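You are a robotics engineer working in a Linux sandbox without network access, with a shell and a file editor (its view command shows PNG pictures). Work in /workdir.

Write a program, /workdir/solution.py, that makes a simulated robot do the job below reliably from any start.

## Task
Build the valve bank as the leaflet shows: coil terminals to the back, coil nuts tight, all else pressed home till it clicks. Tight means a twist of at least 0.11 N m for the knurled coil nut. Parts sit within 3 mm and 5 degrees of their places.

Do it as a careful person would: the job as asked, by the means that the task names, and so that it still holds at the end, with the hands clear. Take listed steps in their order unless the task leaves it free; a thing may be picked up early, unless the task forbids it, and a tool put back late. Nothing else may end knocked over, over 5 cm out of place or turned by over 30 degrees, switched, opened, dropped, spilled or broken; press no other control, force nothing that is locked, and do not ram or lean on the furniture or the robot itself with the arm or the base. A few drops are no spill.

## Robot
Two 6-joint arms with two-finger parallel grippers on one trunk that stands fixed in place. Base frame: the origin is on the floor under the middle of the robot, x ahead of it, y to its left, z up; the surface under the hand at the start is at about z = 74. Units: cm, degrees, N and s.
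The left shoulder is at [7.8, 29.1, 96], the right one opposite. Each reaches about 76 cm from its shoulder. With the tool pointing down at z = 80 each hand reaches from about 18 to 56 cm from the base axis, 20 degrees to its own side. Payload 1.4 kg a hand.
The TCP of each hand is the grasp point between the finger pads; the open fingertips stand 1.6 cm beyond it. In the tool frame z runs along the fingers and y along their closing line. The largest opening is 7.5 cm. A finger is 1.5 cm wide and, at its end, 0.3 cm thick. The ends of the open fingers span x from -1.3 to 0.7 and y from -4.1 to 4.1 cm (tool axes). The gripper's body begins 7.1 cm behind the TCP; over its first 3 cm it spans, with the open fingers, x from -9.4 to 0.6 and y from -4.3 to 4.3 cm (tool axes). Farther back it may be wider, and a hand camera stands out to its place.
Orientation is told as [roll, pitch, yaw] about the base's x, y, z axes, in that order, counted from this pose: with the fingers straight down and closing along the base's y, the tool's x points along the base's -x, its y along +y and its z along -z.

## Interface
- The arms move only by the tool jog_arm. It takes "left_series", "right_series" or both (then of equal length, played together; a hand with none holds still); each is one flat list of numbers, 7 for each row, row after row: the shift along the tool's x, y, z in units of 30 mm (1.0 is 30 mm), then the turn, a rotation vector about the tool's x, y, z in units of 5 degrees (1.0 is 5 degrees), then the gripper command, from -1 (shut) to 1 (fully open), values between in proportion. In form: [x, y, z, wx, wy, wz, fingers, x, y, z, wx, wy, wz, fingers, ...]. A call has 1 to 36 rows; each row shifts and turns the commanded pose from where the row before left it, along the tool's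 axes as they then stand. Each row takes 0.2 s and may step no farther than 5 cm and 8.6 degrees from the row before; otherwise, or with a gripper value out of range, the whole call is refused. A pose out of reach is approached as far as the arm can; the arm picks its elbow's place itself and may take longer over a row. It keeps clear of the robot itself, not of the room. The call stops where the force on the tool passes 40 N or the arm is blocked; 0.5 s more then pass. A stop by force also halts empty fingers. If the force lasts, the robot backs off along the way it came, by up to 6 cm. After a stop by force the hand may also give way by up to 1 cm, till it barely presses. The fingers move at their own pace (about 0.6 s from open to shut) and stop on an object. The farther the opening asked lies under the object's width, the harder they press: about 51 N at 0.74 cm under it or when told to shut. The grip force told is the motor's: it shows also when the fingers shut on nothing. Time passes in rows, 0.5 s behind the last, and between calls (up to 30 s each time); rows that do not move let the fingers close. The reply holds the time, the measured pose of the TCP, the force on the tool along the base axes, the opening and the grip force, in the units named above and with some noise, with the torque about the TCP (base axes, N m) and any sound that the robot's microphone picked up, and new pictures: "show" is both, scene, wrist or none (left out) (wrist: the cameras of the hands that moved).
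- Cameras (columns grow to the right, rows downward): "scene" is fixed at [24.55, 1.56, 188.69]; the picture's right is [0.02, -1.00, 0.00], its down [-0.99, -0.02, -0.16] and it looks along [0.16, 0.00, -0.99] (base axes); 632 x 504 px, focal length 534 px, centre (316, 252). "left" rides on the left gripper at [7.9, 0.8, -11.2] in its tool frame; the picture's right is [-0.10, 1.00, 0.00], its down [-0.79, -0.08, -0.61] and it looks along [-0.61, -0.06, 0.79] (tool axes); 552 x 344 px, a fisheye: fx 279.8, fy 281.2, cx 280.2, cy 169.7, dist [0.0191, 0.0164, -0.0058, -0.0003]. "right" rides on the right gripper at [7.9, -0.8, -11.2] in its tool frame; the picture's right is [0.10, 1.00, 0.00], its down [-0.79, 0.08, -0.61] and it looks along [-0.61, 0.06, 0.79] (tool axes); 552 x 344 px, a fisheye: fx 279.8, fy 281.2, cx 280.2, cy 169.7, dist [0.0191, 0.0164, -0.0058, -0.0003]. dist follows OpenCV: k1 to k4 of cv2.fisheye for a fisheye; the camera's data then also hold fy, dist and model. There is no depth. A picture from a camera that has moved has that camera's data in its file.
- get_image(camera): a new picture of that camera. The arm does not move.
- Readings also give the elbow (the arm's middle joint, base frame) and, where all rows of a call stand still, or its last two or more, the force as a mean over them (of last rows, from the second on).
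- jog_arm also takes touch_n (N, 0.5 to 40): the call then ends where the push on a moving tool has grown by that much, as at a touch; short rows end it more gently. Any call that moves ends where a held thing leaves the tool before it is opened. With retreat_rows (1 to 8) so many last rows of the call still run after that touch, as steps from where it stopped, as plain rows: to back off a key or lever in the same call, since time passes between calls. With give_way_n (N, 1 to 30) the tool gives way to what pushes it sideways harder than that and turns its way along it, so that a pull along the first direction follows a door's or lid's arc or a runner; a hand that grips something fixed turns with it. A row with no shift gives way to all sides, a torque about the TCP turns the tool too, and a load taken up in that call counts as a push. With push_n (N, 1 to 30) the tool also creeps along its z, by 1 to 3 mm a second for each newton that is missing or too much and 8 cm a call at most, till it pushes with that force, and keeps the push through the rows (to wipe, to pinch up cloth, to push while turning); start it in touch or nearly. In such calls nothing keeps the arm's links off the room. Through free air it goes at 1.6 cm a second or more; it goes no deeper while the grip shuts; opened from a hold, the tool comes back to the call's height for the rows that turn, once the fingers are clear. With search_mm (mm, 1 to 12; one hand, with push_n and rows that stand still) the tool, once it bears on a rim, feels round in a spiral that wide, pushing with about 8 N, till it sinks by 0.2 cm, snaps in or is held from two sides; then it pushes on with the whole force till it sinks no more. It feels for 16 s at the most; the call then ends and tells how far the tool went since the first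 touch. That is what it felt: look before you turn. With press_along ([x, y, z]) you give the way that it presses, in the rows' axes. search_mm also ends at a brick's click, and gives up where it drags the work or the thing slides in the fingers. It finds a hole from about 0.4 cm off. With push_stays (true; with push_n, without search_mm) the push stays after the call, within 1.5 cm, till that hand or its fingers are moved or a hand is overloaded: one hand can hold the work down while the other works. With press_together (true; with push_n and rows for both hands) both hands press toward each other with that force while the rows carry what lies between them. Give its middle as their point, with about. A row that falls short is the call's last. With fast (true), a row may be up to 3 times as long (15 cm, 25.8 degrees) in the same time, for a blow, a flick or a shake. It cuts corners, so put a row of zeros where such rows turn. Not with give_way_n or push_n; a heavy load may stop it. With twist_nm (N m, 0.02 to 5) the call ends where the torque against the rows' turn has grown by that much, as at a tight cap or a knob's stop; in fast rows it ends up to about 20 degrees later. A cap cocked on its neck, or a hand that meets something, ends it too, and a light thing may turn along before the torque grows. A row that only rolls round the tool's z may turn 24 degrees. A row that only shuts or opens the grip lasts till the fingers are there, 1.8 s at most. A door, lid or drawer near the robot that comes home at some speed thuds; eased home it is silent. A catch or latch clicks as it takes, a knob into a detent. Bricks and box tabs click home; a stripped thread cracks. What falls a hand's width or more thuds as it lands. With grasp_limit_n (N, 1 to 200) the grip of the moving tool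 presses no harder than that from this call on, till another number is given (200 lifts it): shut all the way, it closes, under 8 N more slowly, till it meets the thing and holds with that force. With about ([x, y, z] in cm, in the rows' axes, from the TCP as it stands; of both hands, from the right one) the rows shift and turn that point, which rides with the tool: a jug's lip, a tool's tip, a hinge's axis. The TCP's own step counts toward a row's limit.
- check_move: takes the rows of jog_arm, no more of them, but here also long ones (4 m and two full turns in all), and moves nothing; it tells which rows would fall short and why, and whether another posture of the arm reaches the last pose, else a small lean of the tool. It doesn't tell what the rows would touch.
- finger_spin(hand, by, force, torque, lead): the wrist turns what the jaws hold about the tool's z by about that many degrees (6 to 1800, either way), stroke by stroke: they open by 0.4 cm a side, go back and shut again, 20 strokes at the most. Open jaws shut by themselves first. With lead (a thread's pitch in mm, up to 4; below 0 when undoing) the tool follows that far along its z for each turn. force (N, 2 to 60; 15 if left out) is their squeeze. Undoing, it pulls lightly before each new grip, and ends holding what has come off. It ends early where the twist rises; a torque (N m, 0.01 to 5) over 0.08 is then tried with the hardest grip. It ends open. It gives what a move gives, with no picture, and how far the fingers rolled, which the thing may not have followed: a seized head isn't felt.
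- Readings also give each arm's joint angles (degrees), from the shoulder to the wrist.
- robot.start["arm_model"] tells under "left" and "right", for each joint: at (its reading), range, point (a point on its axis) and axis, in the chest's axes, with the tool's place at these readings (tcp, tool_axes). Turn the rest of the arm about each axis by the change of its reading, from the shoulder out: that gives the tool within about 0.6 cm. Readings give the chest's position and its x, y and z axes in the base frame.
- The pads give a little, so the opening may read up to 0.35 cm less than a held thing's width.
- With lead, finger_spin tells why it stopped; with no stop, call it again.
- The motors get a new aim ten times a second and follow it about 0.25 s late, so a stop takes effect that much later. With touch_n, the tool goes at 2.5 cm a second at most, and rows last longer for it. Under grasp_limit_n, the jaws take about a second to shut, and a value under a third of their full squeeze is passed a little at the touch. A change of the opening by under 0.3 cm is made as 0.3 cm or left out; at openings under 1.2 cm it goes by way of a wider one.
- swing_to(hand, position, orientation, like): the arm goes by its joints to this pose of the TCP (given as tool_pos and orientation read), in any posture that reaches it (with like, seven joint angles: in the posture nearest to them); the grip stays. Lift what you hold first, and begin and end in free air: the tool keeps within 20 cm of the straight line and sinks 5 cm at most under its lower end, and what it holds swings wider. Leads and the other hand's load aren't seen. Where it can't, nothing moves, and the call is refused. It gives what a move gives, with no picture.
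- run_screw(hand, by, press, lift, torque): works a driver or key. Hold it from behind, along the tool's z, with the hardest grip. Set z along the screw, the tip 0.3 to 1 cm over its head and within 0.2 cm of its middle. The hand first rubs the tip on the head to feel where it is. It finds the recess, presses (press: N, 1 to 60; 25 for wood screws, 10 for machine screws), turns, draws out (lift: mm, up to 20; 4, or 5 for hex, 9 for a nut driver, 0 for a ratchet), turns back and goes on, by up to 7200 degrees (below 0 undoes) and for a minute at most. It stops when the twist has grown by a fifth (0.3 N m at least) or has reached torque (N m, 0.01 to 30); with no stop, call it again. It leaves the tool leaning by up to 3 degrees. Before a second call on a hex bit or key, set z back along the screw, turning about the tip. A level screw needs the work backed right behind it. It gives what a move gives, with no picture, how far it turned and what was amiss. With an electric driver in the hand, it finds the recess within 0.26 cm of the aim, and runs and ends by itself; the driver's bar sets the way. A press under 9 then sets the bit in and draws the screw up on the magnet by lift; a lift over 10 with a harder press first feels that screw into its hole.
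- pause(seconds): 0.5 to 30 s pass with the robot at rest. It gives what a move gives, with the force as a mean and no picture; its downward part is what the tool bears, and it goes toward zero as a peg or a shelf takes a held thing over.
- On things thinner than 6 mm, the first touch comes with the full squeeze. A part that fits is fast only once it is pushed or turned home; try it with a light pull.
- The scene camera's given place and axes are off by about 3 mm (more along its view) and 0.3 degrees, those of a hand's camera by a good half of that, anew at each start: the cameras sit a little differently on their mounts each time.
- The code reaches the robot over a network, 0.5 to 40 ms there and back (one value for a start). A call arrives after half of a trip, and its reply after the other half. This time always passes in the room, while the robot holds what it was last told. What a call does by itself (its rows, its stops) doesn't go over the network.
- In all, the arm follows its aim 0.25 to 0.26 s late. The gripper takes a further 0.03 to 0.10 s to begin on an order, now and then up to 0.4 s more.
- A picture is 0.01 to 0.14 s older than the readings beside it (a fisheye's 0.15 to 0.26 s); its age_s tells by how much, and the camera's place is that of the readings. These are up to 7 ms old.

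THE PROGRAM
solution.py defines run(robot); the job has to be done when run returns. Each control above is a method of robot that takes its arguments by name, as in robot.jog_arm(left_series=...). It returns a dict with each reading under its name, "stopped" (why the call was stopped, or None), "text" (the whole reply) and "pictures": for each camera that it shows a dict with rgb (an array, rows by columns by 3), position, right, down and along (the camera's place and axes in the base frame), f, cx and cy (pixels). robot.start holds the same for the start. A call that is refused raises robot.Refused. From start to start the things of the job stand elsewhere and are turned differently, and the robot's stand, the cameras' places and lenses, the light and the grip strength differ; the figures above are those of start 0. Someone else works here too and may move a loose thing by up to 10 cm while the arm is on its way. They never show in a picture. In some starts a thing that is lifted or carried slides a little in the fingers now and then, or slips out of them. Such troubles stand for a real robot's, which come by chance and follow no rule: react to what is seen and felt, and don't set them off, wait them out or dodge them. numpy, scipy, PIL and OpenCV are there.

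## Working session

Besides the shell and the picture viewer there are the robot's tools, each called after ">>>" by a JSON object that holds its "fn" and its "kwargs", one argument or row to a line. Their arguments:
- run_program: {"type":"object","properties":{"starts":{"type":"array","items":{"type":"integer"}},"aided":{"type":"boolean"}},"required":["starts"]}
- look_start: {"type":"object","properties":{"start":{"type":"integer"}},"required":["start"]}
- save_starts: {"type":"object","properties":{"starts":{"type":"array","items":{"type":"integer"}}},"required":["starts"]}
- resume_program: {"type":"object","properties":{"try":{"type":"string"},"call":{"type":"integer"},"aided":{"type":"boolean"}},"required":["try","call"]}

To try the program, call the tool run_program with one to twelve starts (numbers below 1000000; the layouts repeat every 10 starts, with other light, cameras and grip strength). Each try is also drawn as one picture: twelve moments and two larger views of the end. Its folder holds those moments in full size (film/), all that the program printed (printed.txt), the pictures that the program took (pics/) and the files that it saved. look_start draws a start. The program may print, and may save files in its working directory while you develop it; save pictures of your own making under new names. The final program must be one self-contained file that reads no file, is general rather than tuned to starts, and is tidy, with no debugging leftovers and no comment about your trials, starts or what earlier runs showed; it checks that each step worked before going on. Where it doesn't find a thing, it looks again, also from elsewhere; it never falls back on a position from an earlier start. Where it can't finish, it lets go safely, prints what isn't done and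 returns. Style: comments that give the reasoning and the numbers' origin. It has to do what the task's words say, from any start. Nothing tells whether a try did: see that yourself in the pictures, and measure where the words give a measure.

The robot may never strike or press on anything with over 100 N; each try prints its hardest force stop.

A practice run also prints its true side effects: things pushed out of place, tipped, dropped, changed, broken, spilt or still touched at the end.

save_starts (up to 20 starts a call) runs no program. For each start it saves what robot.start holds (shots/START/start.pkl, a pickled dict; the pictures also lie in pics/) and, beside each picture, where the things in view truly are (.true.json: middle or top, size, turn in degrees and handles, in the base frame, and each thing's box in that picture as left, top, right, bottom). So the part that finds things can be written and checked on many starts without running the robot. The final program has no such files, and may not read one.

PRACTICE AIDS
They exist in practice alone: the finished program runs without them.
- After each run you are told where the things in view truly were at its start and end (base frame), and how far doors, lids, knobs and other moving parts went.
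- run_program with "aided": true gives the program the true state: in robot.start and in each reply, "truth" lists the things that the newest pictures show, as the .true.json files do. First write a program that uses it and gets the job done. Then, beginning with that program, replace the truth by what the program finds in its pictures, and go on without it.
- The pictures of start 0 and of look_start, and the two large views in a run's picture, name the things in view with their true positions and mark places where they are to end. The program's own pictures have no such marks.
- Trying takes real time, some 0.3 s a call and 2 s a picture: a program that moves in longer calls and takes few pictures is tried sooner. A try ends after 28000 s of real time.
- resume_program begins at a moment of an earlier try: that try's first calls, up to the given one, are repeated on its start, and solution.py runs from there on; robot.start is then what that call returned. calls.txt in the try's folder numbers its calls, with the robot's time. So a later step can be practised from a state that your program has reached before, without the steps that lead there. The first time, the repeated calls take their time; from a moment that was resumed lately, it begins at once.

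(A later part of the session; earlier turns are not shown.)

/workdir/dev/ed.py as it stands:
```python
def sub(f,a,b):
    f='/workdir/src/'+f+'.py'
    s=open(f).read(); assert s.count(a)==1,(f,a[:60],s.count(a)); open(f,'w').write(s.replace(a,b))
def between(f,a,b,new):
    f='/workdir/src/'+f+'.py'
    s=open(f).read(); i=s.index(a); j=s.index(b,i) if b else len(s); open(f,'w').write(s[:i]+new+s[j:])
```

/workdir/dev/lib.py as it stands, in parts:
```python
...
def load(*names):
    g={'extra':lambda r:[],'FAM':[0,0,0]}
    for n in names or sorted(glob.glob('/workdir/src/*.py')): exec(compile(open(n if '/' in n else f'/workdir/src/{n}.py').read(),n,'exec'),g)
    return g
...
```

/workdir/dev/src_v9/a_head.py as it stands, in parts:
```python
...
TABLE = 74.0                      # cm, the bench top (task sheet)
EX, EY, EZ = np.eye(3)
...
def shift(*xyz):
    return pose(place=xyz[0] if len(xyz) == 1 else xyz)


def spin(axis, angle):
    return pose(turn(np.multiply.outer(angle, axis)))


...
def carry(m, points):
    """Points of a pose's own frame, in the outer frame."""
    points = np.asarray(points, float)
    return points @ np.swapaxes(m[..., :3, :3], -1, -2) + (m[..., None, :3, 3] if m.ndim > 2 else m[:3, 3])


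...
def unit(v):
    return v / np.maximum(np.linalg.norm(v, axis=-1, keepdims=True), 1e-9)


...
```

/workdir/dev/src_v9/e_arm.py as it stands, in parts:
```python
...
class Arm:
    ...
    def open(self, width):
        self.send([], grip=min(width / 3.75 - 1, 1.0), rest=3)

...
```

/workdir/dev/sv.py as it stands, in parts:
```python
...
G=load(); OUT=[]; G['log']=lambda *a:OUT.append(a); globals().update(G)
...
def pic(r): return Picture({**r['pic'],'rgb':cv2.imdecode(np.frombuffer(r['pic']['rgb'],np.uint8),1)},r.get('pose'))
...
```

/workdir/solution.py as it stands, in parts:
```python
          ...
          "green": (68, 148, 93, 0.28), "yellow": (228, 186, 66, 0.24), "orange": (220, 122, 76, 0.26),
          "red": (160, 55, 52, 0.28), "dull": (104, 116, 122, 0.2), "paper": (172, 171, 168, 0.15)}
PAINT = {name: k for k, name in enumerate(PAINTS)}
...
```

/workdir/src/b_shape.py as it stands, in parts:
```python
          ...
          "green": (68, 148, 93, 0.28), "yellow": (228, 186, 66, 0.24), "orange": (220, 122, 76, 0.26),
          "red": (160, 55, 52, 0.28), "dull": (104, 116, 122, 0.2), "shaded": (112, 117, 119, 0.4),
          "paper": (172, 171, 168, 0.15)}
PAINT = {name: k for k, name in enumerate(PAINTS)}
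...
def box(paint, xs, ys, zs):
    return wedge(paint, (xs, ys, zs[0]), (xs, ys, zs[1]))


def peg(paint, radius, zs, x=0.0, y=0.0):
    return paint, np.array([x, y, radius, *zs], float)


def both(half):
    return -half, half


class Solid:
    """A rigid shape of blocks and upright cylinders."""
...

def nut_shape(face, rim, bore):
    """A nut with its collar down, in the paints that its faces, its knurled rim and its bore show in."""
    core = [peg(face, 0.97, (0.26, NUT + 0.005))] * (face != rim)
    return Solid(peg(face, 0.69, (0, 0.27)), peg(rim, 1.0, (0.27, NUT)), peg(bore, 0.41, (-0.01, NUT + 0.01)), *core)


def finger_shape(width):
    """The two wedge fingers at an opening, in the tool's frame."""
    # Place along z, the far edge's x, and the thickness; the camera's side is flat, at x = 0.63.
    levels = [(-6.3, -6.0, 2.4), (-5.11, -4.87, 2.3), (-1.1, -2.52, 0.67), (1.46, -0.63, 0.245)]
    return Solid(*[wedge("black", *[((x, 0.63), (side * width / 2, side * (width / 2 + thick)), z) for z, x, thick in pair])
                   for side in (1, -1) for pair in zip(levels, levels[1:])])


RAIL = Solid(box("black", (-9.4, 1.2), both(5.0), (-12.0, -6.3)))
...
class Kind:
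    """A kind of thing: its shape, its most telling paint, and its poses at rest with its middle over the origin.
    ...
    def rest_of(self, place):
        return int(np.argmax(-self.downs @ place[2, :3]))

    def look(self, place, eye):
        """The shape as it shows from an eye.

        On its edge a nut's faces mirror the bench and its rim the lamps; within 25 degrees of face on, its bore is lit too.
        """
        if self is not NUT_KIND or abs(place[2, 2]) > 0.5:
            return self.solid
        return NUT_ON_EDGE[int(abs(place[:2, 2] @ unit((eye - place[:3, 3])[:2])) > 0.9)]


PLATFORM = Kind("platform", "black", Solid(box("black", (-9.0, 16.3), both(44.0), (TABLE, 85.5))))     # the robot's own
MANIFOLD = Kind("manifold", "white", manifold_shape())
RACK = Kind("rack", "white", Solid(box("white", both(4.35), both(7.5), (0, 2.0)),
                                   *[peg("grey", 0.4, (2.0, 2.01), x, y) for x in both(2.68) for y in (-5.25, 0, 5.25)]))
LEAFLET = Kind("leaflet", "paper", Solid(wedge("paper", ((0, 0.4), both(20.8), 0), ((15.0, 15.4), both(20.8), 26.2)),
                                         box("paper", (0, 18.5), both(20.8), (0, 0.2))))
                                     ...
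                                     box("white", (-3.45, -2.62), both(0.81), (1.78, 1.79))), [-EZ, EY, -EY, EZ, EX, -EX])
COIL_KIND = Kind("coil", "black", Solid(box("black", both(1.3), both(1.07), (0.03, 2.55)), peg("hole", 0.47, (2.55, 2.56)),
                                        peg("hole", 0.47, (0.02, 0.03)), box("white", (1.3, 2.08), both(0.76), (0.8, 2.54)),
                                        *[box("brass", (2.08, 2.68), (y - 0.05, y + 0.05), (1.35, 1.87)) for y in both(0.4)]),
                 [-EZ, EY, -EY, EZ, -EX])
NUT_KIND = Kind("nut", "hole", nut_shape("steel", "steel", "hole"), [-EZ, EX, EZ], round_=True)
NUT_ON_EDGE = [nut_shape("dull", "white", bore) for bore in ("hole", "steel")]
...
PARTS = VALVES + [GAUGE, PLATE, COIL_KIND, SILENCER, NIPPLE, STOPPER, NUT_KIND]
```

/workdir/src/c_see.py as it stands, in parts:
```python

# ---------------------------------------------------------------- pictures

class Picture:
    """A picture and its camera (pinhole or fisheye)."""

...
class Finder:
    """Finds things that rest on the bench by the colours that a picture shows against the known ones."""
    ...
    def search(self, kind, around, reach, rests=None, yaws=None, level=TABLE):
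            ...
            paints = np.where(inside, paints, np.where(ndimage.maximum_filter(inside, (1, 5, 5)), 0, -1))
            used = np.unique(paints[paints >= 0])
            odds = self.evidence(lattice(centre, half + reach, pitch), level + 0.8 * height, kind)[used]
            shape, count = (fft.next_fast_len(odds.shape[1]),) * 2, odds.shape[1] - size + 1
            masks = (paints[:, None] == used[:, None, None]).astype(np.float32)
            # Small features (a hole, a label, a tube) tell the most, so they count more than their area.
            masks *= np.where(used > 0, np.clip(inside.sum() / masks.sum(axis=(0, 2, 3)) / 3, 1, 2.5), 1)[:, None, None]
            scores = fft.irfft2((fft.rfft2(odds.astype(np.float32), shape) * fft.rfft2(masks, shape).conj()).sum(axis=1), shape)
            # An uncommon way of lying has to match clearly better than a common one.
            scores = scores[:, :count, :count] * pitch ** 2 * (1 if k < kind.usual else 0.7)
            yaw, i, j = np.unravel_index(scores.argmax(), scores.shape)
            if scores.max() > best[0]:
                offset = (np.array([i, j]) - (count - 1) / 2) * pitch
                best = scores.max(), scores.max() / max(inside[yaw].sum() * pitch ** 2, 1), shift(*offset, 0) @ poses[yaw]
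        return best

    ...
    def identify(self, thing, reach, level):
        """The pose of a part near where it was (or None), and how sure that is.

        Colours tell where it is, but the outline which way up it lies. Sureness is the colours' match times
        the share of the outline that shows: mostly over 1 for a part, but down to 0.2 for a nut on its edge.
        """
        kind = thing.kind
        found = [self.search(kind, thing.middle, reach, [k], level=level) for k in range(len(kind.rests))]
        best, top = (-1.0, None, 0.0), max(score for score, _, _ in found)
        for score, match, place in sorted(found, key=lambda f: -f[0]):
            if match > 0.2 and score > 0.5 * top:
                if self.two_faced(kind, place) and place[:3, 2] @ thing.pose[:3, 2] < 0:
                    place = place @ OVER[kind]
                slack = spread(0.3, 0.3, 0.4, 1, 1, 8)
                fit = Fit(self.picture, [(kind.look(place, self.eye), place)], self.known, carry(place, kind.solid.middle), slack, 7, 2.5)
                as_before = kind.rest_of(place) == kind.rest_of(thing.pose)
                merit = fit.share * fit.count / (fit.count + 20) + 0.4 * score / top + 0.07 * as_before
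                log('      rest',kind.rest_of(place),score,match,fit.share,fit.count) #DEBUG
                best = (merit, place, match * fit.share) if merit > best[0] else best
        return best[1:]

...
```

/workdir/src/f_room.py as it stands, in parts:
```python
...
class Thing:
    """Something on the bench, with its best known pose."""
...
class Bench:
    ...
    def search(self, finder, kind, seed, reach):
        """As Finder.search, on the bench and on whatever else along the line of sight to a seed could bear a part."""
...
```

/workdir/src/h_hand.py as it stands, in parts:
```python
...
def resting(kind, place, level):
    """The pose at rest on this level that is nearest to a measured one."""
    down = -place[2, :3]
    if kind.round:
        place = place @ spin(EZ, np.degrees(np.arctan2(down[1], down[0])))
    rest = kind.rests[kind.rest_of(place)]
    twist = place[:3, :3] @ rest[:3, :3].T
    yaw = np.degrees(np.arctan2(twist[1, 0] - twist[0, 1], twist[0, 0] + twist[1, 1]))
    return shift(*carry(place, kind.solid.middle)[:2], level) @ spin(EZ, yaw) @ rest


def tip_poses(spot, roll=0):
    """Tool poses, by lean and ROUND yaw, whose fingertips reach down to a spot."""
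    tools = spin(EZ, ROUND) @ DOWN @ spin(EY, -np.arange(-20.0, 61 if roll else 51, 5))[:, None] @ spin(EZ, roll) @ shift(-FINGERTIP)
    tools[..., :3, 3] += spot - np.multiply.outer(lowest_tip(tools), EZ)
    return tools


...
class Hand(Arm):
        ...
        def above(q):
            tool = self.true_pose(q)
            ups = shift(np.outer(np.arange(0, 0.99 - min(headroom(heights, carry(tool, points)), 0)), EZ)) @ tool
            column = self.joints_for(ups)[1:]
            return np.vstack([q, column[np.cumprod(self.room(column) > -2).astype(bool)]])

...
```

View /workdir/v/m.png

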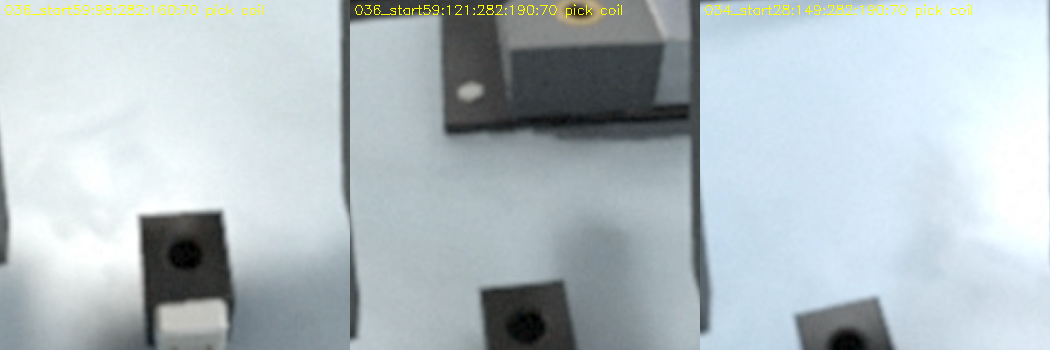

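```bash
cd /workdir; PYTHONPATH=dev python3 - <<'E'
from ed import *
sub('b_shape','''"dull": (104, 116, 122, 0.2), "shaded": (112, 117, 119, 0.4),
          "paper"''','''"dull": (104, 116, 122, 0.2), "paper"''')
between('b_shape','COIL_KIND = Kind(','NUT_KIND = Kind(','''COIL_KIND = Kind("coil", "black", coil_shape("white"), [-EZ, EY, -EY, EZ, -EX])
COIL_UPRIGHT = coil_shape("grey")
''')
sub('b_shape','''def nut_shape(''','''def coil_shape(flanks):
    """A coil, with the paint that the flanks of its terminal block show in."""
    core = [box("white", (1.3, 2.07), both(0.75), (0.795, 2.545))] * (flanks != "white")
    return Solid(box("black", both(1.3), both(1.07), (0.03, 2.55)), peg("hole", 0.47, (2.55, 2.56)),
                 peg("hole", 0.47, (0.02, 0.03)), box(flanks, (1.3, 2.08), both(0.76), (0.8, 2.54)), *core,
                 *[box("brass", (2.08, 2.68), (y - 0.05, y + 0.05), (1.35, 1.87)) for y in both(0.4)])


def nut_shape(''')
between('b_shape','    def look(self, place, eye):','PLATFORM = ','''    def yaw_of(self, place):
        """Degrees by which a pose is turned about the vertical from its pose at rest."""
        twist = place[:3, :3] @ self.rests[self.rest_of(place)][:3, :3].T
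        return np.degrees(np.arctan2(twist[1, 0] - twist[0, 1], twist[0, 0] + twist[1, 1]))

    def look(self, place, eye):
        """The shape as it shows from an eye, with the light coming from above.

        The flanks of a coil's white block are in shade. On its edge a nut's faces mirror the bench and its rim
        the lamps; within 25 degrees of face on, its bore is lit too.
        """
        upright = abs(place[2, 2]) > 0.5
        if self is NUT_KIND and not upright:
            return NUT_ON_EDGE[int(abs(place[:2, 2] @ unit((eye - place[:3, 3])[:2])) > 0.9)]
        return COIL_UPRIGHT if self is COIL_KIND and upright else self.solid


''')
between('h_hand','    rest = kind.rests[kind.rest_of(place)]\n','def tip_poses','''    return shift(*carry(place, kind.solid.middle)[:2], level) @ spin(EZ, kind.yaw_of(place)) @ kind.rests[kind.rest_of(place)]


''')
sub('c_see','''        kind = thing.kind
        found = [self.search(kind, thing.middle, reach, [k], level=level) for k in range(len(kind.rests))]
''','''        kind, rest = thing.kind, thing.kind.rest_of(thing.pose)
        found = {k: self.search(kind, thing.middle, reach, [k], level=level) for k in range(len(kind.rests))}
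        if kind is COIL_KIND:
            # Its outline is much the same upside down; the colours then match 1.3 times as well, else 1.03 at most.
            del found[0 if found[3][0] > 1.12 * UNUSUAL * found[0][0] else 3]
        # Glare may mimic a white feature at a part's other end, so the turn that it had before competes as well.
        again = [self.search(kind, thing.middle, reach, [rest], [kind.yaw_of(thing.pose)], level)] if rest in found and not kind.round else []
        found = list(found.values()) + again
''')
sub('c_see','''                as_before = kind.rest_of(place) == kind.rest_of(thing.pose)
                merit = fit.share * fit.count / (fit.count + 20) + 0.4 * score / top + 0.07 * as_before
''','''                merit = fit.share * fit.count / (fit.count + 20) + 0.4 * score / top + 0.07 * (kind.rest_of(place) == rest)
''')
sub('c_see','''            # An uncommon way of lying has to match clearly better than a common one.
            scores = scores[:, :count, :count] * pitch ** 2 * (1 if k < kind.usual else 0.7)
''','''            scores = scores[:, :count, :count] * pitch ** 2 * (1 if k < kind.usual else UNUSUAL)
''')
sub('c_see','''# ---------------------------------------------------------------- pictures
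''','''# ---------------------------------------------------------------- pictures
UNUSUAL = 0.7           # the weight of an uncommon way of lying, which thus has to match clearly better

''')
E
cd dev; cat lib.py; cat > c5.py <<'E'
from sv import *
D=pickle.load(open('/tmp/coils.pkl','rb')); K={k.name:k for k in PARTS+[MANIFOLD,RACK,LEAFLET,PLATFORM]}
if 'old' in sys.argv: G['COIL_UPRIGHT']=COIL_KIND.solid
res=[]
for o in D:
    r=o['r']; P=pic(r); known=[(K[n].solid,p) for n,p in o['M']]+[(finger_shape(r['width']),r['tool']),(RAIL,r['tool'])]
    F=Finder(P,known,lambda p:(p[...,0]>18)&(p[...,0]<83)); out=[]
    for dy in (6,186):
        t=Thing(COIL_KIND,shift(*o['mid'][:2],TABLE)@spin(EZ,o['yaw']+dy)@COIL_KIND.rests[0]); OUT.clear()
        place,sure=F.identify(t,2.0,TABLE); k=COIL_KIND.rest_of(place); e=(COIL_KIND.yaw_of(place)-o['yaw']+180)%360-180
        if k!=3*(o['tilt']>90) or abs(e)>25 or o['tilt']>90: print(o['name'],dy,k,round(e),[np.round(x[1:],2).tolist() for x in OUT])
        out.append(sure)
    res.append(out[0])
print(np.percentile(res,[0,5,25,50]).round(2).tolist())
E
(python3 c5.py > /tmp/a.txt &  python3 c5.py old > /tmp/b.txt; wait); cat /tmp/a.txt; echo; cat /tmp/b.txt
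```

```text
import pickle,sys,os,glob
def load(*names):
    g={'extra':lambda r:[],'FAM':[0,0,0]}
    for n in names or sorted(glob.glob('/workdir/src/*.py')): exec(compile(open(n if '/' in n else f'/workdir/src/{n}.py').read(),n,'exec'),g)
    return g
class Fake:
    def __init__(s,n=0): s.start=pickle.load(open(f'/workdir/shots/{n}/start.pkl','rb'))
036_start59:98 6 0 180 [[0.0, 39.62, 3.92, 0.59, 200.0], [0.0, 35.01, 3.4, 0.37, 286.0]]
036_start59:98 186 0 180 [[0.0, 39.62, 3.92, 0.59, 200.0], [0.0, 37.96, 3.66, 0.59, 200.0]]
1009:110 6 3 -6 [[3.0, 31.26, 2.52, 0.79, 136.0], [2.0, 19.91, 1.44, 0.36, 135.0], [1.0, 19.25, 1.38, 0.35, 134.0]]
1009:110 186 3 -6 [[3.0, 31.26, 2.52, 0.79, 136.0], [2.0, 19.91, 1.44, 0.36, 135.0], [1.0, 19.25, 1.38, 0.35, 134.0]]
1009:111 6 3 2 [[3.0, 30.66, 2.18, 0.78, 148.0], [1.0, 21.66, 1.4, 0.42, 138.0], [2.0, 21.38, 1.39, 0.42, 138.0]]
1009:111 186 3 2 [[3.0, 30.66, 2.18, 0.78, 148.0], [1.0, 21.66, 1.4, 0.42, 138.0], [2.0, 21.38, 1.39, 0.42, 138.0]]
[1.7, 2.38, 2.95, 3.3]

036_start59:98 186 0 -174 [[0.0, 37.96, 3.66, 0.64, 170.0], [0.0, 37.91, 3.75, 0.63, 170.0]]
036_start59:99 6 3 172 [[3.0, 27.42, 1.31, 0.69, 131.0], [1.0, 17.78, 0.91, 0.69, 109.0], [2.0, 14.9, 0.76, 0.69, 109.0]]
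036_start59:99 186 3 172 [[3.0, 27.42, 1.31, 0.69, 131.0], [1.0, 17.78, 0.91, 0.69, 109.0], [2.0, 14.9, 0.76, 0.69, 109.0]]
1009:110 6 3 -6 [[3.0, 31.26, 2.52, 0.79, 136.0], [2.0, 19.91, 1.44, 0.36, 135.0], [1.0, 19.25, 1.38, 0.35, 134.0]]
1009:110 186 3 -6 [[3.0, 31.26, 2.52, 0.79, 136.0], [2.0, 19.91, 1.44, 0.36, 135.0], [1.0, 19.25, 1.38, 0.35, 134.0]]
1009:111 6 3 2 [[3.0, 30.66, 2.18, 0.78, 148.0], [1.0, 21.66, 1.4, 0.42, 138.0], [2.0, 21.38, 1.39, 0.42, 138.0]]
1009:111 186 3 2 [[3.0, 30.66, 2.18, 0.78, 148.0], [1.0, 21.66, 1.4, 0.42, 138.0], [2.0, 21.38, 1.39, 0.42, 138.0]]
[0.9, 2.17, 2.91, 3.24]
```

```bash
cd /workdir; wc -l src/*.py; cat src/h_hand.py
```

```text
    79 src/a_head.py
   226 src/b_shape.py
   299 src/c_see.py
   394 src/e_arm.py
   160 src/f_room.py
   253 src/g_plan.py
   624 src/h_hand.py
   428 src/i_job.py
  2463 total


# ---------------------------------------------------------------- the hands
LOOSE = spread(0.3, 0.3, 0.02, 0.2, 0.2, 6)             # how far a part at rest may be from where it is thought
SEATED = spread(0.05, 0.05, 0.04, 1.0, 0.5, 0.7)
EXACT = spread(0.01, 0.01, 0.01, 0.03, 0.03, 0.03)
FINGERTIP = np.array([0.2, 0, 1.6])
PITCH = 0.125                                           # cm that a nut sinks in a turn, as the pictures show


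def resting(kind, place, level):
    """The pose at rest on this level that is nearest to a measured one."""
    down = -place[2, :3]
    if kind.round:
        place = place @ spin(EZ, np.degrees(np.arctan2(down[1], down[0])))
    return shift(*carry(place, kind.solid.middle)[:2], level) @ spin(EZ, kind.yaw_of(place)) @ kind.rests[kind.rest_of(place)]


def tip_poses(spot, roll=0):
    """Tool poses, by lean and ROUND yaw, whose fingertips reach down to a spot."""
    tools = spin(EZ, ROUND) @ DOWN @ spin(EY, -np.arange(-20.0, 61 if roll else 51, 5))[:, None] @ spin(EZ, roll) @ shift(-FINGERTIP)
    tools[..., :3, 3] += spot - np.multiply.outer(lowest_tip(tools), EZ)
    return tools


def raked(tools, way, share=1.0):
    """Tool poses after a share of a drag. On the way they straighten up by some 12 degrees, which lifts the gripper's body."""
    tips, rise = carry(tools, FINGERTIP[None])[..., 0, :], np.cross(EZ, tools[..., :3, 2]) * min(2.5 * norm(way), 15)
    return pose(turn(share * rise), tips + share * way) @ shift(-tips) @ tools


class Hand(Arm):
    """An arm that knows the bench and what it holds."""

    def __init__(self, robot, side):
        super().__init__(robot, side)
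        self.bench, self.thing, self.calibrated = None, None, False
        self.held, self.pinch, self.clarity = None, None, 0.0       # the part's pose and gripped point in the tool

    def own_shapes(self):
        """What of the hand and its load can hide things from its camera."""
        load = [(self.thing.kind.solid, self.tool @ self.held)] if self.thing else []
        return [(finger_shape(self.width), self.tool), (RAIL, self.tool)] + load

    def check_load(self):
        if self.thing and self.width < 0.3:
            self.bench.loose.remove(self.thing)
            self.thing = None
            raise Snag("the part slipped out of the fingers")

    def prices(self, space, tools, width, gap_):
        """Space.price for any array of tool poses."""
        flat = tools.reshape(-1, 4, 4)
        return space.price(self, flat, np.full(len(flat), width), np.full(len(flat), gap_)).reshape(tools.shape[:-2])

    # -- going about

    def route(self, goal, opening, margin):
        """Joint postures up from here, and over and down to a goal posture, as low over the bench as is safe."""
        things = self.bench.things(self.thing) if self.bench else []
        # Whatever someone else may have moved is no higher than a standing valve.
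        heights = np.maximum(widened(height_map(things), margin + 0.4) + margin, TABLE + TIP + 0.5)
        points = np.vstack([HAND_BODY, *finger_points(np.eye(4), np.array([self.width, opening or self.width]), 0.0)]
                           + ([carry(self.held, self.thing.kind.solid.points[::5]) + [0, 0, 1]] if self.thing else []))

        def above(q):
            tool = self.true_pose(q)
            ups = shift(np.outer(np.arange(0, 0.99 - min(headroom(heights, carry(tool, points)), 0)), EZ)) @ tool
            column = self.joints_for(ups)[1:]
            return np.vstack([q, column[np.cumprod(self.room(column) > -2).astype(bool)]])

        up, down = above(self.q), above(goal)[::-1]
        over = np.linspace(up[-1], down[0], int(np.abs(down[0] - up[-1]).max() / 4) + 2)
        # Where the straight way in the joints is too low, the shoulder lifts the whole arm over it.
        lifts = np.arange(0, 70, 1.5)
        low = headroom(heights, carry(self.true_pose(over[:, None] - lifts[:, None] * np.eye(6)[1]), points)) < -0.3
        need = (low * (lifts + 1.5)).max(axis=1)
        over[:, 1] -= np.minimum(np.maximum.accumulate(need), np.maximum.accumulate(need[::-1])[::-1])
        return np.vstack([up[2::2], over[:1]]), np.vstack([over[1:], down[1::2], goal])

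    def travel(self, goal, opening=None, margin=1.6):
        """Goes to a tool pose or posture. Friction alone can trip the force stop, so a stop is tried again."""
        goal = goal if goal.ndim == 1 else self.joints_for(goal)
        if self.room(goal) < -5:
            raise Snag("out of reach")
        for tries in range(3):
            up, onward = self.route(goal, opening, margin + tries)
            self.follow(up, 2.0 / (1 + tries))
            if not self.halted:
                self.follow(onward, 3.5 / (1 + tries), grip=None if opening is None else opening / 3.75 - 1)
            self.check_load()
            if not self.halted:
                return
        raise Snag("the arm was stopped on its way")

    def hover(self, tool, height, opening, margin=1.6):
        """Goes so high above a tool pose, or as much higher as the opened fingers need to be clear of everything."""
        points = finger_points(shift(0, 0, height) @ tool, np.array([opening]), 0.0)[0]
        short = -headroom(widened(height_map(self.bench.things()), margin / 2) + margin / 3, points)
        self.travel(self.raised(tool, height + max(short, 0)), opening, margin)

    def rise(self, height):
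        self.follow(self.line(self.raised(self.true_pose(self.q), height)), 1.5 if height > 0 else 0.8, rest=2 * (height < 0))

    def park(self):
        goal = PARK * [self.outward, 1, 1, 1, 1, 1]
        if np.abs(self.q - goal).max() > 6:
            self.travel(goal, margin=3.0)

    def view(self, centre, height, yaw, lean):
        """A picture of a spot from above, turned by yaw from the way that the arm reaches out."""
        facing = np.degrees(np.arctan2(*(centre - self.base)[1::-1]))
        # For a far spot the hand first leans more, up to 35 degrees, and then stays back.
        steps = np.arange(40.0)
        tools = shift(centre + height * EZ) @ spin(EZ, facing + yaw) @ shift(-8, 0, 0) @ DOWN @ spin(EY, -np.minimum(lean + 4 * steps, 35))
        tools = shift(np.outer(np.maximum(steps - 6, 0), unit((self.base - centre) * [1, 1, 0]))) @ tools
        postures = self.joints_for(tools)
        self.hover(tools[np.argmax((self.room(postures) > 8) & (postures[:, 2] > 45))], 0.0, 7.5, 3.0)
        return self.look()

    def calibrate(self):
        """Looks at its own fingers and at the manifold from three sides, which fixes most of the arm's unknowns."""
        for height, yaw, lean in ((14, 0, 10), (12, 45, 25), (12, -45, 20)):
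            picture = self.view(self.bench.manifold.pose[:3, 3] + [0, 8 * self.outward, 0], height, yaw, lean)
            self.observe(picture, self.own_shapes()[:1], self.own_shapes()[1:], self.tool[:3, 3], 9 * EXACT, carried=True)
            self.calibrated |= self.see_bank(picture)
        if not self.calibrated:
            raise Snag("the hand camera does not find the manifold")

    # -- looking

    def others(self, *but):
        return shapes(self.bench.things(self.thing, *but)) + self.own_shapes()

    def see_bank(self, picture):
        manifold = self.bench.manifold
        # The fit turns about the piece of the manifold that is nearest to the hand.
        centre = carry(manifold.pose, [0, np.clip(carry(inverse(manifold.pose), self.tool[:3, 3])[1], -15, 15), DECK])
        return self.observe(picture, shapes([manifold]), self.others(manifold), centre, EXACT, least=0.45) is not None

    def see_seat(self, picture, step):
        """The motion from where a step's seat should be to where the picture shows it, or None."""
        seen, hosts = self.see_bank(picture), [host.thing for host in step.hosts]
        fit = hosts and self.observe(picture, shapes(hosts), self.others(*hosts), hosts[0].pose[:3, 3], SEATED)
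        return fit.motion if fit else np.eye(4) if seen else None

    def see_fitted(self, picture, step):
        """How far a part lies off its seat (cm and degrees), or None if it is not there."""
        motion = self.see_seat(picture, step)
        if motion is None:
            return None
        # An empty seat mimics up to 0.42 of a nut's or a stopper's outline, and 0.35 of another small part's.
        least = 0.55 if step.kind.bold else 0.46 if step.kind in (NUT_KIND, STOPPER) else 0.38
        best = least + 0.08 * (not step.thing) + 0.05 * step.empty, None
        for high in np.arange(0, min(step.depth, 1.3) + 0.1, 0.4):
            place = motion @ shift(0, 0, high) @ step.seat
            fit = Fit(picture, [(step.kind.solid, place)], self.others(step.thing), place[:3, 3], spread(0.07, 0.07, 0.2, 2, 2, 3), 4, 2)
            if fit.share > best[0] and fit.count > 20:
                best = fit.share, gap(motion @ step.seat if step.hosts else step.seat, fit.motion @ place)
                log('      fitted',step.name,high,fit.share,fit.count,best[1]); self.fits.append(fit) #DEBUG
        return best[1]

    def see_tilt(self, picture, step, things):
        """Degrees by which a valve and the things on it lean; 0 if they do not show clearly."""
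        self.see_bank(picture)
        best = 0.5, 0.0
        for tilt in step.seat @ spin(EX, np.array([0.0, 3, -3])) @ inverse(step.seat):
            group = [(solid, tilt @ place) for solid, place in shapes(things)]
            fit = Fit(picture, group, self.others(*things), step.seat[:3, 3], spread(0.05, 0.05, 0.05, 2, 0.5, 0.7), 4, 3)
            best = max(best, (fit.share, norm(turn_of(fit.motion @ tilt)[:2])))
        say('    tilt',step.name,best[0],best[1],[x[1:] for x in truths(self.reply,things[0].middle,1.5) if 'bank valve' in x[0]]) #DEBUG
        return best[1]

    def see_twist(self, picture, coil, motion):
        """Degrees by which a coil stands turned on its tube; 0 if it does not show clearly."""
        place = motion @ coil.seat
        fit = Fit(picture, [(coil.kind.solid, place)], self.others(coil.thing), place[:3, 3], spread(0.08, 0.08, 0.05, 1, 1, 3), 4, 2)
        return gap(coil.seat, fit.motion @ place)[5] * (fit.share > 0.5)

    def see_loose(self, picture, thing, reach, strict=False):
        """Finds a part anew within reach of where it was; tells whether it is there."""
        kind, others = thing.kind, self.others(thing)
        # Seen from low down, colours may mislead; then the outline is sought where the part was.
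        level, starts = underside(kind, thing.pose), [(thing.pose, np.zeros(3), 0.45 if reach else 0.33)]
        finder = Finder(picture, others, self.bench.covers)
        place, sureness = finder.identify(thing, reach, level) if reach else (None, 0)
        if strict and (place is None or sureness < self.bench.proof_needed(thing, place)):
            return False
        if place is not None:
            if kind is STOPPER:
                thing.vague = finder.two_faced(kind, place) and (thing.vague or place[:3, 2] @ thing.pose[:3, 2] < 0.7)
            guess, least = (carry(place, kind.solid.middle) - thing.middle) * [1, 1, 0], 0.38 if sureness < 1 else 0.3
            log('      find',kind.name,guess,np.argmax(-kind.downs@place[2,:3])) #DEBUG
            # A part that lies about where it was thought serves as a landmark for the arm.
            starts.insert(0, (shift(-guess) @ place, guess, least) if norm(guess) < 1.2 else (place, guess * 1e-6, least))
        for place, guess, least in starts:
            fit = self.observe(picture, [(kind.look(place, finder.eye), place)], others, carry(place, kind.solid.middle), LOOSE, guess, least=least)
            if fit is not None:
                thing.pose = resting(kind, fit.motion @ place, level)
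                return True
        return False

    def sight(self, picture, thing, strict=False):
        """As see_loose within 2 cm, with the manifold as a landmark if it is near."""
        if norm(thing.middle - self.bench.manifold.middle) < 25:
            self.see_bank(picture)
        return self.see_loose(picture, thing, 2.0, strict)

    def end_on(self):
        """Whether the camera looks along the axis of a round part in the fingers, to within 25 degrees."""
        return self.thing.kind.round and abs(self.held[:3, 2] @ unit(self.pinch - self.mount[:3, 3])) > 0.9

    def see_held(self, picture, slack, slides=(0.0, 0.6, 1.2, 1.8, -0.5), may_swing=True):
        """Measures how the part lies in the fingers, also if it has slid or swung; slack is in the bench's axes."""
        self.check_load()
        kind, place, centre = self.thing.kind, self.tool @ self.held, carry(self.tool, self.pinch)
        others, closing = self.others()[:-1], self.tool[:3, 1]
        # Seen end on, a round part shows only its place; a fit would pass off any error in that as a swing.
        may_swing &= not self.end_on()
        # The pads leave it free only to slide along them and to turn about the closing line.
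        pads = np.linalg.inv(spread(9, 0.04, 9, 0.5, 20 if may_swing else 0.8, 0.5 if self.width > 1 else 5, axes=self.tool))
        if kind is STOPPER and self.end_on():
            # A slide of 6 mm changes its cap by half a pixel only, which the shading mimics.
            slides, pads = slides[:1], pads + np.linalg.inv(spread(9, 9, 0.05, 99, 99, 99, axes=place))
        down, best = unit(np.cross(closing, np.cross(closing, EZ))), (0.0, None, 0.0)
        # As a rule some 0.8 of a valve's or the plate's outline shows, but only 0.55 of a small or shiny part's.
        least = 0.5 if kind.bold else 0.3
        for swing, slide in itertools.product((0, 12, -12, 25, -25) if may_swing else (0,), slides):
            start = pose(turn(swing * closing), centre + slide * down) @ shift(-centre) @ place
            doubt = slack + (spread(0.15, 0.15, 0.3, 4, 4, 4) if swing or slide else 0)
            fit = Fit(picture, [(kind.look(start, picture.pose[:3, 3]), start)], others, centre, np.linalg.inv(np.linalg.inv(doubt) + pads), 8, 2)
            # A change has to match clearly better than no change.
            merit = fit.share * fit.count / (fit.count + 20) - 0.08 * bool(swing or slide) - 0.005 * abs(swing)
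            if merit > best[0]:
                best = merit, fit.motion @ start, fit.share
                log('      held',swing,slide,round(fit.share,2),fit.count,gap(place,best[1])); self.fits.append(fit) #DEBUG
            if best[2] > max(0.78 * self.clarity, least):
                break
        if best[2] > least:
            self.held, self.clarity = inverse(self.tool) @ best[1], max(best[2], 0.5)
        return best[2] > least

    def see_collar(self, picture):
        """Tells whether a held nut's collar, which has to face down, is on the side that was thought; notes it if not."""
        either, slack = [self.held, self.held @ OVER[NUT_KIND]], spread(0.15, 0.04, 0.2, 0.5, 3, 0.5, axes=self.tool)
< truncated lines 256-382 >
...self.hover(goal, 3.0, 1.5)
        self.see_loose(self.look(), thing, 0)
        goal = shift(thing.middle - before) @ goal
        self.shut()
        self.poise(goal, FINGERTIP, 1.0, 0.5, 0.15, 10)
        self.lower(self.tool[2, 3] - goal[2, 3] + 0.9, FINGERTIP)
        log('    drag',way,force,gap(goal,self.tool),self.reply[self.side+'_ft_force']) #DEBUG
        self.bench.failed.append(goal)
        self.follow(self.line(raked(self.true_pose(self.q), way)), 0.6, push=force, rest=2)
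        log('    dragged',gap(goal,self.tool),self.reply[self.side+'_ft_force'],self.halted) #DEBUG
        self.relax()
        self.rise(3.0)

    # -- fitting

    def way_in(self, space, step):
        """The pose, and the gap to open by, at which the part as it is really held is best put on its seat."""
        seats, best = alike(step.kind, step.start), (np.inf, None, None)
        tools = seats @ inverse(self.held)
        # If the fingertips land up to 0.4 cm before the part is home, a push on its top does the rest.
        tools = shift(np.outer(np.clip(step.support + 0.1 - lowest_tip(tools), 0, 0.4), EZ)) @ tools
        for gap_, extra_price in ((0.6, 0), (0.35, 3), (0.15, 8)):
            prices = self.prices(space, tools, self.width, gap_) + extra_price
            prices = np.minimum(swept(prices, step.run), prices + 20)
            if prices.min() < best[0]:
                best = prices.min(), seats[prices.argmin()], gap_
        if best[0] == np.inf:
            raise Snag("the part sits askew in the fingers")
        return best[1:]

    def offer(self, step, beyond):
        """Lines the part up just above its seat, or so many cm beyond it as the camera looks, and lowers it.

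        Gives the seat as last seen and the gap to open by.
        """
        space = Space(self.bench.things(self.thing), step.support, step.lift)
        start, gap_ = self.way_in(space, step)
        entry = shift(0, 0, step.lift)
        hover = self.over(entry @ start @ inverse(self.held), self.held[:3, 3], 2.3)
        if norm(gap(self.tool, hover)[:3]) > 2.5 or norm(gap(self.tool, hover)[3:]) > 10:
            self.travel(hover)
        motion, sure = np.eye(4), False
        for k in range(6):
            picture, before = self.look(), self.held
            seen = self.see_seat(picture, step)
            motion = motion if seen is None else seen
            sure = self.see_held(picture, spread(0.05, 0.05, 0.3, 2, 2, 2)) and (sure or seen is not None)
            if step.kind is NUT_KIND and not k and not self.see_collar(picture):
                raise Snag("the nut is upside down")
            if norm(gap(before, self.held) / [1, 1, 1, 15, 15, 15]) > 0.35:
                gap_ = self.way_in(space, step)[1]
            aside = shift(beyond * unit(np.cross(EZ, self.tool[:3, 1])))
            goal, tip = aside @ entry @ motion @ start @ inverse(self.held), self.held[:3, 3]
            if not self.poise(goal, tip, 0.65, 0.35, 0.07 if k < 2 else 0.1, 10 if step.kind.round else 0.8) and (sure or k):
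                break
        if not sure:
            raise Snag("the part or its seat is not in sight")
        log('    entry',k,gap(entry@motion@start,self.tool@self.held)) #DEBUG
        self.lower(self.tool[2, 3] - goal[2, 3] + 1.2, tip)
        self.check_load()
        return motion @ step.seat, gap_

    def arc(self, axis, tool, angles):
        """Joint postures that swing a tool pose round a vertical axis, as far as the arm can follow."""
        path = self.joints_for(shift(axis) @ spin(EZ, angles) @ shift(-axis) @ tool)
        return path[np.cumprod(self.room(path) > -1).astype(bool)]

    def twist(self, axis, angle, **options):
        """Turns what it grips clockwise, by the angle at most; tells how far it got."""
        before, path = self.tool, self.arc(axis, self.tool, np.linspace(0, -angle, int(angle / 7) + 2)[1:])
        # While the hand holds something fixed, a nearly straight elbow swings to and fro by degrees.
        path = path[np.cumprod(path[:, 2] > min(33, self.q[2] - 3)).astype(bool)]
        if len(path):
            self.follow(path, **options)
        return -gap(before, self.tool)[5]

    def catch(self, step, seat):
        """Starts a nut on its thread, which takes it within a quarter turn; a light pull then tells whether it has."""
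        tip = self.held[:3, 3]
        self.press(tip, (3, 5))
        self.twist(seat[:3, 3], 100, push=4, rest=2)
        self.relax()
        # A nut that has just caught stands 0.4 cm proud or more, whatever the loaded arm reads.
        before = max(carry(self.tool, tip)[2], seat[2, 3] + 0.4)
        self.send(self.paced([self.pressing(-3, tip)]), rest=1)
        log('      pull',self.q[2],carry(self.tool, tip)[2]-before,gap(seat,self.tool@self.held),self.reply[self.side+'_ft_force']) #DEBUG
        return carry(self.tool, tip)[2] - before < 0.45

    def enter(self, step, seat):
        """Presses a part into its seat, feeling round for it if need be; tells whether it is in."""
        def inside(least=np.clip(step.depth / 2 - 0.25, 0, 0.7)):
            self.check_load()
            return self.clicked() or step.depth - (self.tool @ self.held - seat)[2, 3] > least

        tip = self.held[:3, 3]
        self.press(tip, (4, 8))
        if not inside():
            self.send([], rest=6, push_n=8, search_mm=4, press_along=(-self.tool[2, :3]).tolist())
            log('      search',carry(self.tool,tip)-seat[:3,3],self.reply['time']) #DEBUG
        if inside() or step.depth == PIN:
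            self.press(tip, (8, 12) if step.kind is COIL_KIND else (12, 16, 20, 24))
        if inside() and not self.clicked():
            # The part may have slid up the fingers, or off the rim, rather than into its seat.
            self.relax()
            picture = self.look()
            motion = self.see_seat(picture, step)
            self.see_held(picture, spread(0.05, 0.05, 0.2, 2, 2, 2), (0.0, -0.5, -1.0))
            miss = gap(seat if motion is None else motion @ step.seat, self.tool @ self.held)[:2]
            log('      miss',miss,self.end_on()) #DEBUG
            if norm(miss) > (0.3 if self.end_on() else 0.8):
                return False
        # A valve that rides on its pins would fall over once it is let go.
        return inside(0.45) if step.depth == PIN else inside()

    def insert(self, step):
        """Puts the held part on its seat, lets go and draws back; tells whether it clicked."""
        thing, kind, self.heard = self.thing, step.kind, ""
        # One camera tells distance worst, so further tries are made nearer and farther. It is good to some 1.5 mm,
        # but to 3 mm only for a plug, which is held on its side; a plug's port also takes it from farther off.
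        for beyond in np.array([0, -1, 1, -2, 2]) * (-0.22 if kind in PLUGS else 0.14):
            seat, gap_ = self.offer(step, beyond)
            home = self.catch(step, seat) if kind is NUT_KIND else self.enter(step, seat)
            say('    pressed',step.name,home,self.clicked(),gap(seat, self.tool @ self.held)) #DEBUG
            if home:
                break
            self.relax()
            if kind is STOPPER and self.end_on():
                # The rim that it stands on tells how far it sticks out, which the camera cannot.
                self.held = self.held @ shift(0, 0, np.clip(step.depth - (self.tool @ self.held - seat)[2, 3], -0.8, 0.8))
            self.rise(2.0)
        else:
            raise Snag("the part does not find its seat")
        self.let_go(gap_)
        thing.pose, step.thing = step.seat, thing
        self.bench.loose.remove(thing)
        self.bench.built.append(thing)
        self.rise(np.clip(carry(step.start, kind.solid.middle * 2)[2] + 0.8 - lowest_tip(self.tool), 2.0, 3.5))
        return self.clicked() and kind is not NUT_KIND

    def tap_pose(self, step):
        """The price and pose for pushing a part home with the shut fingertips, and their point that bears on it."""
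        top = (-0.2, 0, BODY) if step.kind in VALVES else (-1.15 * (step.kind is COIL_KIND), 0, 2 * step.kind.solid.middle[2])
        spot = carry(step.seat, top)
        tools = tip_poses(spot + 0.1 * EZ).reshape(-1, 4, 4)
        # Leaning fingers bear with their lower edge, which goes on the part's middle.
        leans = np.degrees(np.arcsin(-tools[:, 2, 0]))
        edges = FINGERTIP * EZ + np.outer(np.clip(leans / 15, -0.45, 0.45), EX)
        tools[:, :2, 3] += (spot - carry(tools, edges[:, None])[:, 0])[:, :2]
        # At a lean of 10 degrees the tips are right under the wrist, so the push is straightest and can be hardest.
        prices = self.prices(Space(self.bench.things(), spot[2]), tools, 0.0, 0.0) + np.abs(leans - 10) / 5 + self.bench.shunned(tools)
        return prices.min(), tools[prices.argmin()], edges[prices.argmin()]

    def tap(self, step):
        """Pushes a part that stands proud home; tells whether it clicked."""
        (_, tool, edge), self.heard = self.tap_pose(step), ""
        say('    tap',self.side,_,'lean',np.degrees(np.arcsin(-tool[2,0])),'yaw',np.degrees(np.arctan2(-tool[0,1],tool[1,1]))) #DEBUG
        self.travel(self.over(tool, edge, 3.5), 2.5)
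        motion = self.see_seat(self.look(), step)
        goal = shift(0, 0, min(step.depth, 1.0)) @ (tool if motion is None else motion @ tool)
        self.shut()
        if self.width < 0.3:
            self.poise(goal, edge, 0.7, 0.5, 0.1, 10)
            self.lower(self.tool[2, 3] - goal[2, 3] + 1.5, edge)
        # Fingers that have caught something, or have landed far too high, would only knock the part over.
        if self.width < 0.3 and self.tool[2, 3] - goal[2, 3] < 1.0:
            self.press(edge, (5,))
            log('      tapped',self.tool[2,3]-goal[2,3]+min(step.depth,1.0)) #DEBUG
            # Tips that get 0.8 cm below the seated part's top have met nothing.
            if self.tool[2, 3] - goal[2, 3] + min(step.depth, 1.0) < -0.8:
                step.empty += 1
            else:
                self.press(edge, (10, 15) if step.kind is COIL_KIND else (10, 15, 20, 24, 28))
        else:
            self.open(2.5)
        self.relax()
        self.rise(3.0)
        self.open(4.5)
        self.bench.failed += [tool] * (not self.clicked())
        return self.clicked()

    def stroke_pose(self, step):
        """The price, starting pose and angle of the best stroke that turns a nut."""
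        # The fingertips stay 0.35 cm above the coil, which leaves them 0.85 cm of the nut.
        tools = tip_poses(step.seat[:3, 3] + 0.35 * EZ)
        prices = self.prices(Space(self.bench.things(step.thing), step.support), tools, 2.05, 0.9)
        prices = np.array([swept(prices, count) + 60 / count for count in range(2, 12)])
        count, lean, yaw = np.unravel_index(prices.argmin(), prices.shape)
        return prices.min(), tools[lean, yaw], 15.0 * (count + 2)

    def square(self, nut):
        """Turns the coil under a nut straight, by gripping its flanks."""
        coil = nut.hosts[1]
        tools = coil.seat @ tip_poses(1.1 * EZ)[:, [0, len(ROUND) // 2]]
        prices = self.prices(Space(self.bench.things(coil.thing, nut.thing), coil.seat[2, 3]), tools, 2.14, 0.7)
        if prices.min() < 12:
            tool = tools[np.unravel_index(prices.argmin(), prices.shape)]
            self.travel(self.over(tool, FINGERTIP, 3.5), 3.7)
            for height in (2.0, 0.0):
                motion = self.see_seat(self.look(), nut)
                goal = tool if motion is None else shift(carry(motion, coil.seat[:3, 3]) - coil.seat[:3, 3]) @ tool
                self.poise(goal, FINGERTIP, height, 0.35, 0.12, 0.7)
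            self.shut(25)
            log('    squared',prices.min(),gap(goal,self.tool),self.width) #DEBUG
            self.relax()
            self.open(3.7)
            self.rise(3.5)

    def tighten(self, step, high):
        """Runs a nut down stroke by stroke and pulls it tight.

        Even a few N against the tube lever its valve over. So each grip is lined up with care and kept light,
        until the nut is nearly down; from then on a stroke ends at a twist well above the 0.11 N m asked.
        """
        _, start, span = self.stroke_pose(step)
        say('    stroke',_,span,np.degrees(np.arcsin(-start[2,0])),np.degrees(np.arctan2(-start[0,1],start[1,1]))) #DEBUG
        self.travel(self.over(start, FINGERTIP, 2.0), 3.8)
        motion, misses, stops, squared = np.eye(4), 0, 0, 0
        for _ in range(int(3600 / span) + 9):
            step.thing.pose, picture = shift(0, 0, high) @ step.seat, self.look()
            seen = self.see_seat(picture, step)
            motion = motion if seen is None else seen
            # The coil creeps round meanwhile, and the last pull turns it up to 2 degrees more, clockwise.
            if high < 0.2: log('    twist',self.see_twist(picture, step.hosts[1], motion),[x[2] for x in truths(self.reply,step.hosts[1].thing.middle,1.5) if 'plug-on' in x[0]]) #DEBUG
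            if high < 0.2 and squared < 3 and abs(self.see_twist(picture, step.hosts[1], motion) - 0.7) > 2.4 + squared:
                self.square(step)
                self.travel(self.over(start, FINGERTIP, 2.0), 3.8)
                stops, squared = 0, squared + 1
                continue
            axis = carry(motion, step.seat[:3, 3])
            goal = shift(axis - step.seat[:3, 3] + max(high - 0.25, 0) * EZ) @ start
            self.poise(shift(0, 0, 0.08) @ goal, FINGERTIP, 0, 0.2, 0.16, 10)
            turned, last, self.heard = 0.0, high < 0.02, ""
            e0=gap(goal,self.tool) #DEBUG
            if -0.2 < self.tool[2, 3] - goal[2, 3] < 0.4 and norm(gap(self.tool, goal)[:2]) < 0.5:
                self.shut(200 if last else 12)
            if 1.7 < self.width < 2.2:
                w0=self.width #DEBUG
                turned = self.twist(axis, span, push=1.5, **({"twist_nm": 0.25} if last else {}))
                stops = stops + 1 if "torque" in self.halted and (turned < 15 or not stops) else int("torque" in self.halted)
                high = max(high - turned / 360 * PITCH * (self.width > 1.7), 0)
            misses = misses + 1 if self.width < 1.7 or self.width > 2.2 else 0
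            log('    stroke',round(high,2),e0[:3],'turned',turned,'z',self.tool[2,3]-goal[2,3],self.width,stops,self.heard,[x[1:] for x in truths(self.reply,axis,2) if 'nut' in x[0]]) #DEBUG
            self.relax()
            self.open(3.8)
            if stops >= 2 or misses >= 3 or "pop" in self.heard:
                break
            # The open fingers go back a little higher, so that they clear the coil.
            back = np.linspace(-turned, 0, int(abs(turned) / 7) + 2)
            self.follow(self.arc(axis, self.over(goal, FINGERTIP, 0.6), back))
        step.thing.pose = step.seat
        self.rise(2.0)
        if stops < 2:
            raise Snag("the nut does not come tight")
```

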